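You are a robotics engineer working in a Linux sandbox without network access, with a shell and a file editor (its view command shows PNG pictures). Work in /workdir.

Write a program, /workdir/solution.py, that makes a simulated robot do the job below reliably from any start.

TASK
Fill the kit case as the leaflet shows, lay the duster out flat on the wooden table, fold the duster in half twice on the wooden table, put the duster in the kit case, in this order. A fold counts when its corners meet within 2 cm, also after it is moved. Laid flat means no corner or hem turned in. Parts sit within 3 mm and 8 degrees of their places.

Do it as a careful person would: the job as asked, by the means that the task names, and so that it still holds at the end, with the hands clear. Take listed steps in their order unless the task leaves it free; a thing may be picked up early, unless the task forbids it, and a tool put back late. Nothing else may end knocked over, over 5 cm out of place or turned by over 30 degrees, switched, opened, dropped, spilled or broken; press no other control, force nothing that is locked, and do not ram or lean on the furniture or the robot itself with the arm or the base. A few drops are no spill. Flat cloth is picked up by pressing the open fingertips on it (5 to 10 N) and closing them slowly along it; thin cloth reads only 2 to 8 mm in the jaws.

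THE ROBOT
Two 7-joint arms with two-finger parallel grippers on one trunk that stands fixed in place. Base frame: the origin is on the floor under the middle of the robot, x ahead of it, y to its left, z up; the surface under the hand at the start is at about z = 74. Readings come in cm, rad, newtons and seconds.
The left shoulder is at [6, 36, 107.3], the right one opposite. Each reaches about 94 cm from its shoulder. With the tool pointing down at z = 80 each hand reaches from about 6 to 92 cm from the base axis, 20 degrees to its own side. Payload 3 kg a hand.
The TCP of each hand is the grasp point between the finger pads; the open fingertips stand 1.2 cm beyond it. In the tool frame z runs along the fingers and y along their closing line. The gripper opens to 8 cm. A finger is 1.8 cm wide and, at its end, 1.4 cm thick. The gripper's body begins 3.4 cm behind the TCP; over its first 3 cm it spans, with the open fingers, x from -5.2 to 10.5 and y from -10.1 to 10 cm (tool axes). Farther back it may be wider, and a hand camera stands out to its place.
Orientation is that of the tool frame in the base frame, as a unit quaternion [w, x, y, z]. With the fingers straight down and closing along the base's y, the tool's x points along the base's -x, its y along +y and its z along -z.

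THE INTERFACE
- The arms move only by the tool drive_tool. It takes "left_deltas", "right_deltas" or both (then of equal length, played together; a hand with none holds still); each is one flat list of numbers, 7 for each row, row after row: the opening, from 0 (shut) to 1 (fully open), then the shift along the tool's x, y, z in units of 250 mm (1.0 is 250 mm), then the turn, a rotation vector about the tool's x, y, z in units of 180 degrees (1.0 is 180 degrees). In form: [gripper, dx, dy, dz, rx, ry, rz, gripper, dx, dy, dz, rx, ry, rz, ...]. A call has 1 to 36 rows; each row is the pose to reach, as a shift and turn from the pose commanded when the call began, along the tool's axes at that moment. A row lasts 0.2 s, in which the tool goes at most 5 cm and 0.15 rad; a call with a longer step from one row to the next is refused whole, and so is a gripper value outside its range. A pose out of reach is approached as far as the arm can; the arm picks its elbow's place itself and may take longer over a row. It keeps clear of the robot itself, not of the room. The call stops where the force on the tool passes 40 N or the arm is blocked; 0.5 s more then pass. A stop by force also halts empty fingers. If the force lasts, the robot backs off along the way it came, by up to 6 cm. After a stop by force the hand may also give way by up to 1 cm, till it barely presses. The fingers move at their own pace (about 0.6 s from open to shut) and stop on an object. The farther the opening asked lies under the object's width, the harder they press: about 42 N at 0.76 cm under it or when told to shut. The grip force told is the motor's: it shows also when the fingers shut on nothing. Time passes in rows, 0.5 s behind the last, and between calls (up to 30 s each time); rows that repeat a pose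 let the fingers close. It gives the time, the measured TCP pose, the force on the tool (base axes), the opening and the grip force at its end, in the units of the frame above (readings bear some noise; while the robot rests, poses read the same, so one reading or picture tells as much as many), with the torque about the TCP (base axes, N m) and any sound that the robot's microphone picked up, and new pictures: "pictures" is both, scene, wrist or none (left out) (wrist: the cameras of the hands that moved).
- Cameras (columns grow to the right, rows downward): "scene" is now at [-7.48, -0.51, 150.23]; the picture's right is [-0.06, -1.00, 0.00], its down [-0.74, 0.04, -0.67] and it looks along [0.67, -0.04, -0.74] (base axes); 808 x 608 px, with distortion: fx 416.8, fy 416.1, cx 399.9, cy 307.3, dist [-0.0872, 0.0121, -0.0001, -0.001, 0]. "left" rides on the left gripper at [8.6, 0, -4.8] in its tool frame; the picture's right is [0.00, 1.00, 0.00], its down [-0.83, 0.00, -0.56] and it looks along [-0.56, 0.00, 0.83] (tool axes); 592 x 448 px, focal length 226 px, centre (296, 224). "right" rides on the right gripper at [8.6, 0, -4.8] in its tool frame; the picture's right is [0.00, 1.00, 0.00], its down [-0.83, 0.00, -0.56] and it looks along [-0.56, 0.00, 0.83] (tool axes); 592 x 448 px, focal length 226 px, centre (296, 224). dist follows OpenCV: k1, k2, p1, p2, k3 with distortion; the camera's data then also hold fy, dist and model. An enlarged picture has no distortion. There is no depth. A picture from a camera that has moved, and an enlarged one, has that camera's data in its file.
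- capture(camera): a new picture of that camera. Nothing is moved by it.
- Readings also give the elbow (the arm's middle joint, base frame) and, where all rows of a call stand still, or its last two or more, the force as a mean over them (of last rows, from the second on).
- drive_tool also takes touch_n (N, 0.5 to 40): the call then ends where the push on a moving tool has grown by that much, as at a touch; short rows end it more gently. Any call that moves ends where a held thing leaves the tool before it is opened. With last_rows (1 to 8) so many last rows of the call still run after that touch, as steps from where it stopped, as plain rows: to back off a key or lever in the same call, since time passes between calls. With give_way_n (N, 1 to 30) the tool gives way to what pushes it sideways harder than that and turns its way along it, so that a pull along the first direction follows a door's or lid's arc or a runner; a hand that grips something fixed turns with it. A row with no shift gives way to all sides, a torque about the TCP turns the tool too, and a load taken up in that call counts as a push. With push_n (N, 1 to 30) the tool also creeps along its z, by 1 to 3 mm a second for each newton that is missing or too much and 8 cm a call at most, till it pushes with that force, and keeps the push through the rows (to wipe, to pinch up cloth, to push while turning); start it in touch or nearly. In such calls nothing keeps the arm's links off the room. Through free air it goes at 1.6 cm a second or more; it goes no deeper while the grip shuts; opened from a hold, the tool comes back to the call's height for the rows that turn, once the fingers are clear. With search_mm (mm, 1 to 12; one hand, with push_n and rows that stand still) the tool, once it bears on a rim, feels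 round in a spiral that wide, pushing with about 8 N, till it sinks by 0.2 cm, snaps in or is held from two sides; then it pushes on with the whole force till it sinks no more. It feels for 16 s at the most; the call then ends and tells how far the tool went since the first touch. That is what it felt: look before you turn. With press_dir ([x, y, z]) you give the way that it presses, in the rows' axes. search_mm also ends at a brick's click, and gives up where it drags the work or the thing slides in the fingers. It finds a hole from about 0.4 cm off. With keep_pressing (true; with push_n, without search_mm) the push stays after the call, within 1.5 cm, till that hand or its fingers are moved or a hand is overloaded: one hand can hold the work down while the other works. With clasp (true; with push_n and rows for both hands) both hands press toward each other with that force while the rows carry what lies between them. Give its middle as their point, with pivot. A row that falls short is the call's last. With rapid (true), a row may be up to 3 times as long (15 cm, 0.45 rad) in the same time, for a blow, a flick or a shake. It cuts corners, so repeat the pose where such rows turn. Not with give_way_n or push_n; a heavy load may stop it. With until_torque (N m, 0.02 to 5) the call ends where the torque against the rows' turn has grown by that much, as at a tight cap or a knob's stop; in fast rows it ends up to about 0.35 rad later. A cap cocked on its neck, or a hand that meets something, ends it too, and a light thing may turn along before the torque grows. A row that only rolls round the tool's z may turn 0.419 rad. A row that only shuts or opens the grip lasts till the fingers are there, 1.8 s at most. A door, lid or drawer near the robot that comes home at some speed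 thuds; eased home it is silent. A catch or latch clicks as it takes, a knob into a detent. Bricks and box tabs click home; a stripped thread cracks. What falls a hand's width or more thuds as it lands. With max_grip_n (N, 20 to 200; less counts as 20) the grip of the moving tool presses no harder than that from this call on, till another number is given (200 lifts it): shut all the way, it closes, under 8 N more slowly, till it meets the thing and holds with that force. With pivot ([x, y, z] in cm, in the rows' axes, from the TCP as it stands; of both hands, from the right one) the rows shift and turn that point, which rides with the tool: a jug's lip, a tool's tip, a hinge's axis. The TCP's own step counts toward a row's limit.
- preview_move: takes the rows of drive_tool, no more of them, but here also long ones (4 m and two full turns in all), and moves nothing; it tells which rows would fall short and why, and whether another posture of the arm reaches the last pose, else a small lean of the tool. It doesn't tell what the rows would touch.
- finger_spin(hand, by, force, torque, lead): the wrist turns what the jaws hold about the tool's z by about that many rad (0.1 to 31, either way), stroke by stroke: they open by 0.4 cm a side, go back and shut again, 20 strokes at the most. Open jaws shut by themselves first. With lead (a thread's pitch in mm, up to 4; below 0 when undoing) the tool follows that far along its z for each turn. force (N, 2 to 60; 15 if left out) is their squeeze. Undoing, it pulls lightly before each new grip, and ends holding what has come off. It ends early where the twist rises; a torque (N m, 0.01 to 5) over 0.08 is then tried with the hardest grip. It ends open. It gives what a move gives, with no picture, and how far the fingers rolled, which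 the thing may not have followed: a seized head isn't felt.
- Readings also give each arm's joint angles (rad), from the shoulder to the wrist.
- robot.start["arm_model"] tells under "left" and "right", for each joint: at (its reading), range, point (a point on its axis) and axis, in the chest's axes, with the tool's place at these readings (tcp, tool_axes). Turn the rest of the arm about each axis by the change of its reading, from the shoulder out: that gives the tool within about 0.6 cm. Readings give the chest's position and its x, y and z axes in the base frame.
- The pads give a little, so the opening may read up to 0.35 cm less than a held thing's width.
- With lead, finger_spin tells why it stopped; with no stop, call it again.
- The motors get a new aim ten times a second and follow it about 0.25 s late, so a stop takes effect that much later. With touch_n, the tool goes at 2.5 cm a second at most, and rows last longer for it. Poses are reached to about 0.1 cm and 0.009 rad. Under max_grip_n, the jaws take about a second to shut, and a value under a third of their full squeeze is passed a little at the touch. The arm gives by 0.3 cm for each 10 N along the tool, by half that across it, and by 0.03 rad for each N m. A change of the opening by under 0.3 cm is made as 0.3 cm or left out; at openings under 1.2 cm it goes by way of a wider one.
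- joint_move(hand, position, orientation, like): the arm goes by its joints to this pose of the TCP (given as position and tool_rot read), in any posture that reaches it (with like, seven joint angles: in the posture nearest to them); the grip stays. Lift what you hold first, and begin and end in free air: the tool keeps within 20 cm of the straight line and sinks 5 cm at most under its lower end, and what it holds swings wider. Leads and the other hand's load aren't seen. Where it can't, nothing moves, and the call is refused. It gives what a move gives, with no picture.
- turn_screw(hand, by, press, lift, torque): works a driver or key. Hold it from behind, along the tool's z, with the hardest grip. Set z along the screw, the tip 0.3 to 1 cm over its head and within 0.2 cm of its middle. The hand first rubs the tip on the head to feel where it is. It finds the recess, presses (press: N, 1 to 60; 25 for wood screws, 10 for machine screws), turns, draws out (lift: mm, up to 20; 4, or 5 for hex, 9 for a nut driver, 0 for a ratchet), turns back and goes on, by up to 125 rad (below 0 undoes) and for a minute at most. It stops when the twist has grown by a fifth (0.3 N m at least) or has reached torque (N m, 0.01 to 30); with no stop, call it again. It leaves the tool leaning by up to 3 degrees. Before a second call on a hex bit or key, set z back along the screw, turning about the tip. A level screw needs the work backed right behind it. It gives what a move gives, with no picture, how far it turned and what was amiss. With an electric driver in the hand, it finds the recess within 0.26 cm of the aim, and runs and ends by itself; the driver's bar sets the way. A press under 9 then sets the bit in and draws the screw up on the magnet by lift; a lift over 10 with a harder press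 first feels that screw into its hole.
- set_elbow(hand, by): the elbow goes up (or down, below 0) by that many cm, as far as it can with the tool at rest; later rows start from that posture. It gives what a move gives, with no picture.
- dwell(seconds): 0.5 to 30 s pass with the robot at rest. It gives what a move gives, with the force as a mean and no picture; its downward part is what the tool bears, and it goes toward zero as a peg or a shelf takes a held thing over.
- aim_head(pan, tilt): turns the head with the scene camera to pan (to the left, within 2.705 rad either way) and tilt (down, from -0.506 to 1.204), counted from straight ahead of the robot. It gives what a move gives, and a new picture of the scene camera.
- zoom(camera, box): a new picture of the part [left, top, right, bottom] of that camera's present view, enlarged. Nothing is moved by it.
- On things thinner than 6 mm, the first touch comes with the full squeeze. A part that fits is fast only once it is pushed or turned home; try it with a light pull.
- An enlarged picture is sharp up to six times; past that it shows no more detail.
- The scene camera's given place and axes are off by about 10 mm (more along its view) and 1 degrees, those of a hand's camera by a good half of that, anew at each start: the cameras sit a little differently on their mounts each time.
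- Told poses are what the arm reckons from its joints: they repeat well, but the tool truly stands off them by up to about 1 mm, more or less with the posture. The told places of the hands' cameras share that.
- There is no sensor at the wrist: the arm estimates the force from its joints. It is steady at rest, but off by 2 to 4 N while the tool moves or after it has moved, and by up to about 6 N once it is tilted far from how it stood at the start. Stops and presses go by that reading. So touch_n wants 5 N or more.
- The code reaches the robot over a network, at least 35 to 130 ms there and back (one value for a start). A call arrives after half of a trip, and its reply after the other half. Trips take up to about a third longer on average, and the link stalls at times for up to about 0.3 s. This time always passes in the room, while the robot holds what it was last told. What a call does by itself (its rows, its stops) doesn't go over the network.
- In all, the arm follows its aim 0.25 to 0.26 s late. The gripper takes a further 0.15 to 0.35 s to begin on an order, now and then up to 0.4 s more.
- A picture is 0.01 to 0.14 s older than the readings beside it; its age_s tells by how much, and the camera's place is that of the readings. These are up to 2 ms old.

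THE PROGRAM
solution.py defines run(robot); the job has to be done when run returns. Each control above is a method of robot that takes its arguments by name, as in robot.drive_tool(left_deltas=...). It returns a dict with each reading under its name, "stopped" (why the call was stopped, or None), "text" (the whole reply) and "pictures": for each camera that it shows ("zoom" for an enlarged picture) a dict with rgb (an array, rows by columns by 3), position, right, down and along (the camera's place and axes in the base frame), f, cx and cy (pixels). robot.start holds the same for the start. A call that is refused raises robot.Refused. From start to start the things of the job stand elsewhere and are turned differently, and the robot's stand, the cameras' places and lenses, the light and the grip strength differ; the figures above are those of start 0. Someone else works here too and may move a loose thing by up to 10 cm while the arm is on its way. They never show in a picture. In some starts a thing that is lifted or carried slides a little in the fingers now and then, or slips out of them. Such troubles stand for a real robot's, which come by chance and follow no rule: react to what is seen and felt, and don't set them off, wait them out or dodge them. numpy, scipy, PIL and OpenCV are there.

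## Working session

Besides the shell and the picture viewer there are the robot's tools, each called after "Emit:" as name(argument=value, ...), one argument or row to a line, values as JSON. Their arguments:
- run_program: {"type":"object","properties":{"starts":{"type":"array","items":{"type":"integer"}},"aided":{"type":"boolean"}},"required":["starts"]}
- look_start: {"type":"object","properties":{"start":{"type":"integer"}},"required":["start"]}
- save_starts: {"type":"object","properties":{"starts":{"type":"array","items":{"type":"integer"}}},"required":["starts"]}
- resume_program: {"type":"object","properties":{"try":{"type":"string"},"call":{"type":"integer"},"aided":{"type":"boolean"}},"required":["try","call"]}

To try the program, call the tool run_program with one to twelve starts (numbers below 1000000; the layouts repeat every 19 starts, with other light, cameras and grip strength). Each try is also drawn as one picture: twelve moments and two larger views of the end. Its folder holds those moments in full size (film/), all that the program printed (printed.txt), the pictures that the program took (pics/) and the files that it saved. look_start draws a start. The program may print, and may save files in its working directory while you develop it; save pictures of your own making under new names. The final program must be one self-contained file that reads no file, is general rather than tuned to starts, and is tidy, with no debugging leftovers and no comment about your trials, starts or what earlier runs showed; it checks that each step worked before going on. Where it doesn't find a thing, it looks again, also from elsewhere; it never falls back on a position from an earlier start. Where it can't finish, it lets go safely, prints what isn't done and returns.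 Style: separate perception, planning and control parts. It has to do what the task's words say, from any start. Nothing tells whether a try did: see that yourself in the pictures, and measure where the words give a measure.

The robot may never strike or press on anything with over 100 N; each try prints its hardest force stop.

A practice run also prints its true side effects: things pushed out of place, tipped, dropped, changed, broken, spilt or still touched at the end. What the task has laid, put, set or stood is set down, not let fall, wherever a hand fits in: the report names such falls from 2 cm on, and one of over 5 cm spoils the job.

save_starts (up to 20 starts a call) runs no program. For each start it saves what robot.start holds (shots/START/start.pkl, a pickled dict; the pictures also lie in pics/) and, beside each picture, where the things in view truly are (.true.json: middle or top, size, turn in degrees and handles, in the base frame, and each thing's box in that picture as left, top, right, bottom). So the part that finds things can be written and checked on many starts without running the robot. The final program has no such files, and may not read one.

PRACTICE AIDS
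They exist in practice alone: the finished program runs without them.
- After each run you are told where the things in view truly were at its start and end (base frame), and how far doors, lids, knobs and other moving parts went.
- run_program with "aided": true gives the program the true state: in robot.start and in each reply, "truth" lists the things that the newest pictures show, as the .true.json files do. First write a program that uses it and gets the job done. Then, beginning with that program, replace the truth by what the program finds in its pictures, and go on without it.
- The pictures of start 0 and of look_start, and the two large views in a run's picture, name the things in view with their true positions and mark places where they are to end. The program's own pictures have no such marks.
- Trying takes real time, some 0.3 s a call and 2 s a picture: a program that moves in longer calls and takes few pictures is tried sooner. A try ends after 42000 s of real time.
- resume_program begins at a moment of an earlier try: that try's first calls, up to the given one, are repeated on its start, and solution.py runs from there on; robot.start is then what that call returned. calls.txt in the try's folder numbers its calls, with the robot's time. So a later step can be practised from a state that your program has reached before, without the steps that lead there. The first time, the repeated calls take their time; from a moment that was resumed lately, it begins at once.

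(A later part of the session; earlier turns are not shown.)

View /workdir/v/a.png

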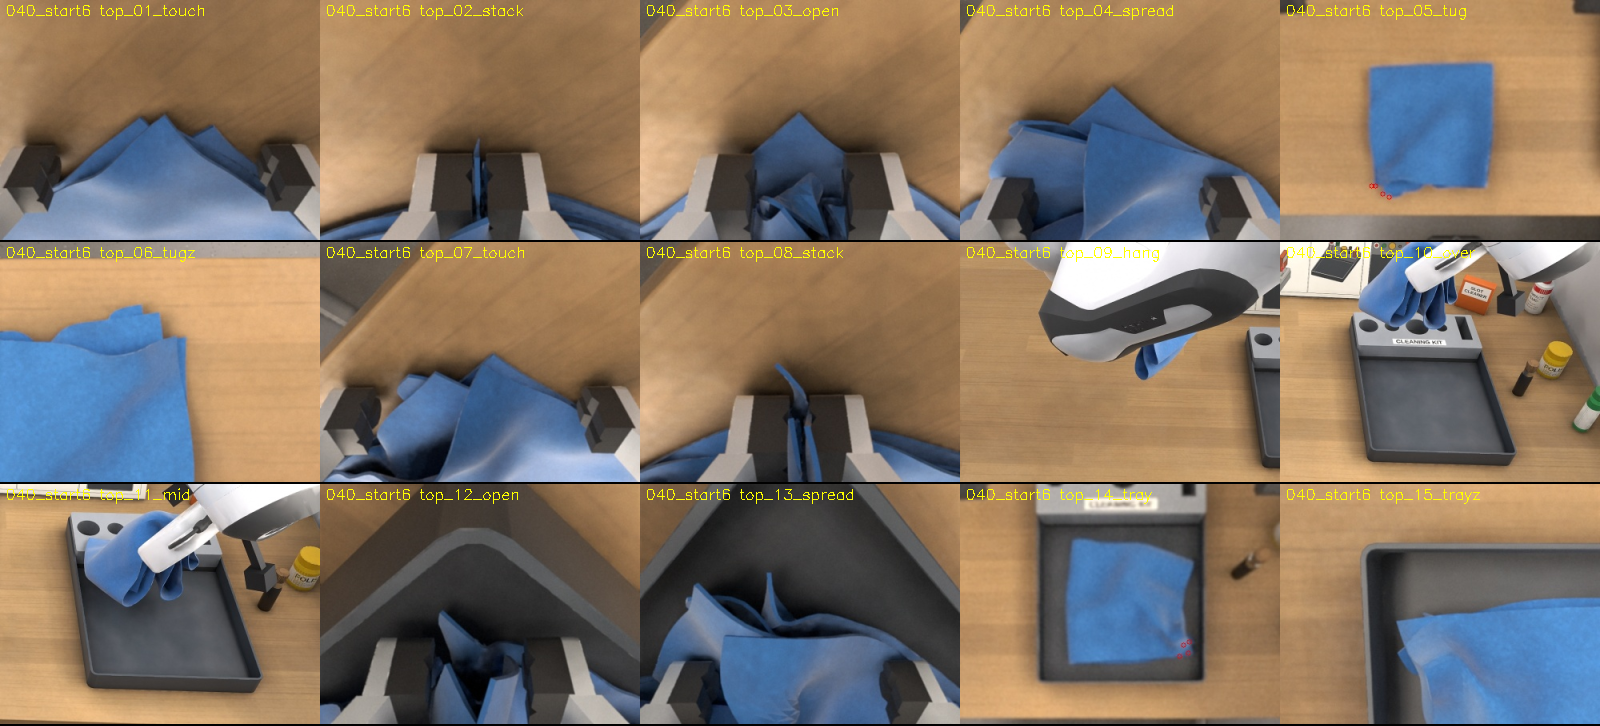

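```bash
cd /workdir && ls && wc -l src/*.py dev/*.py
```

```text
__pycache__
dev
old
pics
runs
shots
solution.py
src
start0
v
   110 src/a_geometry.py
   109 src/b_pictures.py
   132 src/c_case.py
    69 src/d_table.py
   143 src/e_sheet.py
   173 src/g_room.py
   293 src/h_plan_duster.py
   146 src/k_arms.py
   100 src/m_place.py
   201 src/p_duster.py
    60 dev/base.py
    18 dev/brief.py
    27 dev/c1.py
    14 dev/c10.py
    26 dev/c11.py
    38 dev/c12.py
    34 dev/c13.py
    34 dev/c14.py
    18 dev/c2.py
    30 dev/c3.py
    30 dev/c4.py
    32 dev/c5.py
    38 dev/c6.py
    28 dev/c7.py
    14 dev/c8.py
    14 dev/c9.py
    24 dev/cam.py
     9 dev/crop.py
    23 dev/d1.py
    17 dev/e1.py
    25 dev/e2.py
    19 dev/e3.py
    26 dev/e4.py
    19 dev/e5.py
    33 dev/e6.py
    75 dev/f1.py
    54 dev/f2.py
    73 dev/f3.py
    22 dev/g1.py
    38 dev/lab.py
    15 dev/mont.py
    12 dev/pick.py
    42 dev/r.py
    11 dev/r1.py
    13 dev/r2.py
    16 dev/r3.py
    12 dev/r4.py
    12 dev/r5.py
    15 dev/r6.py
    20 dev/r7.py
     5 dev/resume.py
    54 dev/spy.py
     9 dev/t_bias.py
    30 dev/t_cal.py
    25 dev/t_corner.py
    13 dev/t_fold1.py
    14 dev/t_fold2.py
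    59 dev/t_layout.py
    11 dev/t_off.py
    11 dev/t_pairs.py
    15 dev/t_plan.py
    16 dev/t_replay.py
    14 dev/t_sheet.py
    15 dev/t_table.py
     9 dev/t_table0.py
    15 dev/t_why.py
    18 dev/tops.py
    32 dev/work.py
   158 dev/x_cloth.py
  3079 total
```

```bash
cd /workdir && cat src/a_geometry.py src/b_pictures.py src/c_case.py src/d_table.py
```

```text
"""Fill the cleaning kit, lay the duster flat, fold it twice and put it in the case.

Lengths are in cm, angles in degrees, and places in the robot's base frame.
The file has four parts: geometry, perception, planning and control.
"""
import contextlib
import copy
import itertools

import cv2
import numpy as np
from scipy import ndimage, optimize, spatial
from scipy.spatial.transform import Rotation

# =====================================================================================
# Geometry
# =====================================================================================

TABLE_Z = 74.0
FINGERTIP = 1.2                      # the fingertips' reach beyond the TCP
HANDS = ("left", "right")
SIDE = {"left": 1.0, "right": -1.0}
UP = np.array([0.0, 0.0, 1.0])


def unit(v):
    v = np.asarray(v, float)
    return v / max(np.linalg.norm(v), 1e-9)


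def dist(a, b):
    return float(np.linalg.norm(np.asarray(a, float) - np.asarray(b, float)))


def at(point, z):
    """The point with the same x and y at height z."""
    return np.array([point[0], point[1], z], float)


def bearing(v):
    return float(np.degrees(np.arctan2(v[1], v[0])))


def heading(angle):
    return np.array([np.cos(np.radians(angle)), np.sin(np.radians(angle))])


def perp(v):
    return np.array([-v[1], v[0]], float)


def wrap(angle, period=360.0):
    return (angle + period / 2) % period - period / 2


def about(axis, angle):
    return Rotation.from_rotvec(unit(axis) * np.radians(angle)).as_matrix()


def turn_between(a, b):
    return Rotation.from_matrix(a.T @ b).as_rotvec()


def continued(before, turn):
    """The rotation vector `turn`, told the long way round if that goes on from `before`."""
    return min(turn, turn - 2 * np.pi * unit(turn), key=lambda other: dist(other, before))


class Pose:
    """The place and attitude of a tool.

    With no pitch and roll the fingers point down and the hand's camera looks toward the
    bearing `yaw`; the fingers close across that bearing. A positive pitch leans the hand
    away from its camera's side, and roll leans it along its closing line.
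    """
    DOWN = np.diag([-1.0, 1.0, -1.0])

    def __init__(self, position, yaw=0.0, pitch=0.0, roll=0.0):
        self.position = np.array(position, float)
        self.angles = np.array([yaw, pitch, roll], float)
        self.yaw = float(yaw)
        self.axes = Rotation.from_euler("ZYX", self.angles, degrees=True).as_matrix() @ self.DOWN

    @staticmethod
    def from_axes(position, axes):
        return Pose(position, *Rotation.from_matrix(axes @ Pose.DOWN).as_euler("ZYX", degrees=True))

    @staticmethod
    def read(reply, hand):
        w, x, y, z = reply[hand + "_tool_rot"]
        return Pose.from_axes(reply[hand + "_position"], Rotation.from_quat([x, y, z, w]).as_matrix())

    def moved_to(self, position):
        return Pose(position, *self.angles)

    def shifted(self, shift):
        return self.moved_to(self.position + shift)

    def raised_to(self, z):
        return self.moved_to(at(self.position, z))

    def turned(self, axis, angle):
        return Pose.from_axes(self.position, about(axis, angle) @ self.axes)

    def toward(self, other, share):
        return Pose(self.position + (other.position - self.position) * share,
                    *(self.angles + (other.angles - self.angles) * share))

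    def place(self, local):
        return self.position + np.asarray(local, float) @ self.axes.T


# =====================================================================================
# Perception
# =====================================================================================

class Picture:
    """A picture free of distortion, with the place and axes of its camera."""

    def __init__(self, rgb, position, axes, f, centre):
        self.rgb, self.position, self.axes, self.f, self.centre = rgb, position, axes, f, centre

    @staticmethod
    def read(data):
        axes = Rotation.from_matrix([data["right"], data["down"], data["along"]]).as_matrix()
        return Picture(np.ascontiguousarray(data["rgb"], np.float32),
                       np.array(data["position"], float), axes, data["f"],
                       np.array([data["cx"], data["cy"]]))

    def remounted(self, mount):
        """The same picture from a camera shifted (cm) and turned (rad) along its own axes."""
        return Picture(self.rgb, self.position + mount[:3] @ self.axes,
                       Rotation.from_rotvec(mount[3:6]).as_matrix() @ self.axes,
                       self.f, self.centre)

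    def tinted(self, gains):
        return Picture(self.rgb * np.float32(gains), self.position, self.axes, self.f, self.centre)

    @property
    def size(self):
        return np.array(self.rgb.shape[1::-1])

    def project(self, points):
        seen = (np.asarray(points, float) - self.position) @ self.axes.T
        return self.f * seen[..., :2] / np.maximum(seen[..., 2:], 1e-2) + self.centre

    def rays(self, pixels):
        flat = (np.asarray(pixels, float) - self.centre) / self.f
        return np.concatenate([flat, np.ones_like(flat[..., :1])], -1) @ self.axes

    def on_level(self, pixels, z):
        rays = self.rays(pixels)
        return self.position + rays * (z - self.position[2]) / np.minimum(rays[..., 2:], -1e-6)

    def shows(self, pixels, margin=1.0):
        return np.all((pixels > margin) & (pixels < self.size - margin), axis=-1)

    def sample(self, pixels, image=None):
        where = np.float32(pixels - 0.5)
        return cv2.remap(self.rgb if image is None else image, where[..., 0], where[..., 1],
                         cv2.INTER_LINEAR)

    def box_round(self, points, margin=6):
        pixels = self.project(points)
        low = np.clip(pixels.min(0) - margin, 0, self.size - 16)
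        high = np.clip(pixels.max(0) + margin, low + 16, self.size)
        return [int(v) for v in (*low, *high)]


class Plan:
    """A level plane as seen from straight above: rows run along x, columns along y."""

    def __init__(self, picture, low, high, z, cell):
        self.low, self.cell = np.array(low, float), cell
        x, y = np.meshgrid(np.arange(low[0], high[0], cell), np.arange(low[1], high[1], cell),
                           indexing="ij")
        self.places = np.stack([x, y], -1)
        pixels = picture.project(np.stack([x, y, np.full_like(x, z)], -1))
        self.seen = picture.shows(pixels)
        self.rgb = picture.sample(pixels)


def trace_edges(picture, image, points, normals, reach, signed=True):
    """Finds a model's edges in `image`, within `reach` cm along their normals.

    With `signed`, only steps that rise along the normal count. Returns for each point the
    pixel of the edge, the direction across it, the pixels per cm and the step's strength.
    """
    start = picture.project(points)
    along = (picture.project(points + normals * 0.01) - start) / 0.01
    scale = np.linalg.norm(along, axis=1)
    offsets = np.linspace(-reach, reach, 41)
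    pixels = start[:, None] + along[:, None] * offsets[None, :, None]
    profile = picture.sample(pixels, image).reshape(len(points), len(offsets), -1)
    blur = np.clip(0.7 / (np.median(scale) * (offsets[1] - offsets[0])), 0.7, 6)
    slope = ndimage.gaussian_filter1d(profile, blur, axis=1, order=1, mode="nearest") * blur
    slope = np.maximum(slope[..., 0], 0) if signed else np.linalg.norm(slope, axis=2)
    best = np.argmax(slope * (1 - 0.4 * (offsets / reach) ** 2), axis=1).clip(1, len(offsets) - 2)
    before, peak, after = (slope[np.arange(len(points)), best + k] for k in (-1, 0, 1))
    between = np.clip(0.5 * (after - before) / np.maximum(2 * peak - before - after, 1e-6), -1, 1)
    found = offsets[best] + between * (offsets[1] - offsets[0])
    strength = peak * picture.shows(pixels).all(1) * (np.abs(found) < 0.9 * reach)
    return start + along * found[:, None], along / scale[:, None], scale, strength


def brightness(rgb):
    return rgb.mean(-1)


def blueness(rgb):
    return (rgb[..., 2] - rgb[..., 0]) / (rgb[..., 2] + rgb[..., 0] + 20)


def largest_patch(mask, weight=None):
    labels, count = ndimage.label(mask)
    if count == 0:
        return mask
    sizes = ndimage.sum(mask if weight is None else weight, labels, np.arange(1, count + 1))
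    return labels == 1 + np.argmax(sizes)


# The kit case, measured from its middle: x runs from the tray to the rack of sockets.
RACK_Z = TABLE_Z + 4.0
CASE_HALF = np.array([15.0, 10.8])
RIM_Z = TABLE_Z + 2.6
TRAY_MIDDLE = np.array([-4.3, 0.0])
TRAY_HALF = np.array([10.2, 10.3])
TRAY_Z = TABLE_Z + 0.4
ROW_X = 11.23
HOLES = {"bottle": (8.2, 1.65), "tube": (4.1, 1.25), "tin": (-0.3, 1.95), "brush": (-4.5, 1.0)}
SLOT = (np.array([ROW_X, -8.4]), np.array([2.95, 0.9]))
LABEL = (np.array([7.38, 0.0]), np.array([0.66, 4.5]))
RACK_LOW, RACK_HIGH = np.array([6.3, -10.4]), np.array([14.5, 10.4])


class Case:
    def __init__(self, x, y, yaw):
        self.middle, self.yaw = np.array([x, y]), yaw

    def place(self, local, z=RACK_Z):
        local = np.asarray(local, float)[..., :2]
        flat = self.middle + local @ about(UP, self.yaw)[:2, :2].T
        return np.concatenate([flat, np.full_like(flat[..., :1], z)], -1)

    def local(self, points):
        return (np.asarray(points, float)[..., :2] - self.middle) @ about(UP, self.yaw)[:2, :2]

    def socket(self, name, z=RACK_Z):
        return self.place([ROW_X, HOLES[name][0]] if name in HOLES else SLOT[0], z)

    def rack_corners(self):
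        return self.place(list(itertools.product(*zip(RACK_LOW, RACK_HIGH))))

    def edges(self, names):
        """Points on the named sockets' and the label's edges; normals point to the bright side."""
        points, normals = [], []
        ring = np.array([heading(a) for a in range(0, 360, 10)])
        for name in names:
            if name in HOLES:
                points.append([ROW_X, HOLES[name][0]] + HOLES[name][1] * ring)
                normals.append(ring)
        for (middle, half), sign in [(LABEL, -1)] + [(SLOT, 1)] * ("cartridge" in names):
            for normal in (heading(a) for a in range(0, 360, 90)):
                spread = np.linspace(-0.8, 0.8, 10)[:, None] * perp(normal)
                points.append(middle + (normal + spread) * half)
                normals.append(np.tile(sign * normal, (10, 1)))
        return self.place(np.vstack(points)), Case(0, 0, self.yaw).place(np.vstack(normals), 0)


ALL_SOCKETS = (*HOLES, "cartridge")


def match_rack(picture, low, high, cell, yaws):
    """The case whose rack best matches the picture between `low` and `high`, and the match."""
    plan = Plan(picture, low, high, RACK_Z, cell)
    grey = brightness(plan.rgb)
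    best = (-1.0, None)
    for yaw in yaws:
        frame = Case(0, 0, yaw)
        corners = frame.rack_corners()[:, :2]
        origin = corners.min(0)
        spans = (np.arange(a, b, cell) for a, b in zip(origin, corners.max(0)))
        local = frame.local(np.stack(np.meshgrid(*spans, indexing="ij"), -1))
        model = np.full(local.shape[:2], 0.5, np.float32)
        for y, radius in HOLES.values():
            model[np.linalg.norm(local - [ROW_X, y], axis=-1) < radius] = 0.15
        for (middle, half), shade in ((SLOT, 0.15), (LABEL, 0.7)):
            model[np.all(np.abs(local - middle) < half, axis=-1)] = shade
        inside = np.all((local > RACK_LOW) & (local < RACK_HIGH), axis=-1).astype(np.float32)
        scores = cv2.matchTemplate(grey, model, cv2.TM_CCOEFF_NORMED, mask=inside)
        scores[~np.isfinite(scores) | (scores > 1)] = 0
        if scores.max() > best[0]:
            shift = np.array(np.unravel_index(scores.argmax(), scores.shape)) * cell
            best = (float(scores.max()), Case(*(plan.low + shift - origin), yaw))
    return best[1], best[0]


def edge_misfit(picture, points, traced):
    """How far (cm) the model's points lie from the edges traced for them."""
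    pixels, across, scale, strength = traced
    misfit = ((picture.project(points) - pixels) * across).sum(1) / scale
    return misfit[strength > 0.25 * np.percentile(strength, 70)]


def trace_rack(picture, guess):
    """The edges of the empty rack in a picture whose camera is only roughly known."""
    corners = guess.rack_corners()[:, :2]
    case, score = match_rack(picture, corners.min(0) - 4, corners.max(0) + 4, 0.12, [guess.yaw])
    if score < 0.6:
        return None
    points, normals = case.edges(ALL_SOCKETS)
    grey, mount = brightness(picture.rgb), np.zeros(6)
    for reach in (0.6, 0.3, 0.2):
        traced = trace_edges(picture.remounted(mount), grey, points, normals, reach)
        mount = optimize.least_squares(
            lambda m: np.r_[edge_misfit(picture.remounted(m), points, traced) / 0.02,
                            m / [3, 3, 3, 0.1, 0.1, 0.1]], mount, loss="soft_l1").x
    return traced


def calibrate(views, guess, fixed=False):
    """The camera's mount and the case's place from (picture, traced edges) of several poses.

    With `fixed`, the case is known to stand at `guess`. Also returns the typical misfit in cm.
    """
    start = np.array([*guess.middle, guess.yaw])
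    leeway = np.r_[[0.5] * 3, [0.012] * 3, [0.01] * 3 if fixed else [5.0] * 3]

    def misfits(q):
        points = Case(*(start + q[6:])).edges(ALL_SOCKETS)[0]
        return np.concatenate([edge_misfit(picture.remounted(q[:6]), points, traced)
                               for picture, traced in views])

    q = optimize.least_squares(lambda q: np.r_[misfits(q) / 0.1, q / leeway], np.zeros(9),
                               loss="soft_l1", x_scale=leeway).x
    return q[:6], Case(*(start + q[6:])), float(np.median(np.abs(misfits(q))))


def refine_case(picture, case, names, reach=0.5):
    """The case shifted so that the named empty sockets fit the picture, or None if they don't."""
    grey = brightness(picture.rgb)
    for reach in (reach, 0.25, 0.15):
        points, normals = case.edges(names)
        traced = trace_edges(picture, grey, points, normals, reach)
        if np.count_nonzero(traced[3]) < 25:
            return None
        fit = optimize.least_squares(
            lambda s: edge_misfit(picture, points + np.r_[s, 0], traced) / 0.02, np.zeros(2),
            loss="cauchy")
        case = Case(*(case.middle + fit.x), case.yaw)
    return case if np.median(np.abs(fit.fun)) < 2.5 else None


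LEAFLET_WIDTH, LEAFLET_HEIGHT, LEAFLET_DEPTH, LEAFLET_LEAN = 42.0, 26.5, 19.5, 27.0
WOOD = np.float32([160, 125, 85])    # the table's colour, to which pictures are balanced


def hues(rgb):
    """Colour without brightness."""
    return np.log((rgb[..., [0, 2]] + 4) / (rgb[..., [1]] + 4))


def wood_gains(picture):
    """The gains that give the table in this picture its standard colour."""
    rgb = cv2.blur(picture.rgb, (5, 5))[::3, ::3].reshape(-1, 3)
    hue = hues(rgb)
    brown = (hue[:, 0] > 0.1) & (hue[:, 0] < 0.5) & (hue[:, 1] < -0.18) & (hue[:, 1] > -0.8)
    return WOOD / np.median(rgb[brown], axis=0) if brown.sum() > 200 else np.ones(3)


def is_wood(rgb):
    return np.all(np.abs(hues(rgb) - hues(WOOD)) < [0.11, 0.2], axis=-1) & (brightness(rgb) > 55)


class Table:
    """The edges of the table top, and the foot of the leaflet that stands on it."""

    def __init__(self, pictures):
        plans = [Plan(picture, (10, -100), (130, 80), TABLE_Z, 0.3) for picture in pictures]
        wood = np.any([is_wood(plan.rgb) & plan.seen for plan in plans], axis=0)
        wood = ndimage.binary_opening(wood, iterations=3)
        wood &= largest_patch(ndimage.binary_dilation(wood, iterations=10))
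        places = plans[0].places
        rows, columns = (np.flatnonzero(wood.sum(axis) > 40) for axis in (1, 0))
        self.found = len(rows) > 100 and len(columns) > 300
        if not self.found:
            return
        self.front = places[int(np.percentile(wood[:, columns].argmax(0), 60)), 0, 0]
        self.back = places[rows[-1], 0, 0]
        self.right, self.left = places[0, columns[[0, -1]], 1]
        paper = sum(plan.seen * (brightness(plan.rgb) > 135) * (np.abs(hues(plan.rgb)[..., 1]) < 0.17)
                    for plan in plans) / np.maximum(sum(plan.seen * 1.0 for plan in plans), 1)
        self.leaflet, match = self.match_leaflet(plans[0], paper * self.holds(places, 1.0))
        self.found = match > 0.3

    def holds(self, points, margin=0.0):
        low, high = np.array([self.front, self.right]), np.array([self.back, self.left])
        return np.all((points[..., :2] > low + margin) & (points[..., :2] < high - margin), axis=-1)

    @staticmethod
    def match_leaflet(plan, paper):
        """The right and left end of the straight edge at which the paper begins, and the match."""
        best = (0.0, None)
        x, y = np.meshgrid(*[np.arange(-24, 24.1, plan.cell)] * 2, indexing="ij")
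        for slant in np.arange(-30, 31, 1.5):
            back = heading(slant)
            behind, along = x * back[0] + y * back[1], np.abs(y * back[0] - x * back[1])
            strip = (behind > 0) & (behind < 2) & (along < LEAFLET_WIDTH / 2)
            before = (behind < 0) & (behind > -2) & (along < LEAFLET_WIDTH / 2)
            kernel = np.float32(strip / strip.sum() - before / before.sum())
            scores = cv2.filter2D(np.float32(paper), -1, kernel, borderType=cv2.BORDER_CONSTANT)
            if scores.max() > best[0]:
                middle = plan.places[np.unravel_index(scores.argmax(), scores.shape)] - 0.5 * back
                best = (scores.max(), middle + np.outer([-0.5, 0.5], perp(back)) * LEAFLET_WIDTH)
        return best[1], best[0]

    def clear_to(self, right, left):
        """How far back the table is bare of the leaflet between these two values of y."""
        foot = np.linspace(*self.leaflet, 43)
        return min([self.back, *foot[(foot[:, 1] > right) & (foot[:, 1] < left), 0]])
```

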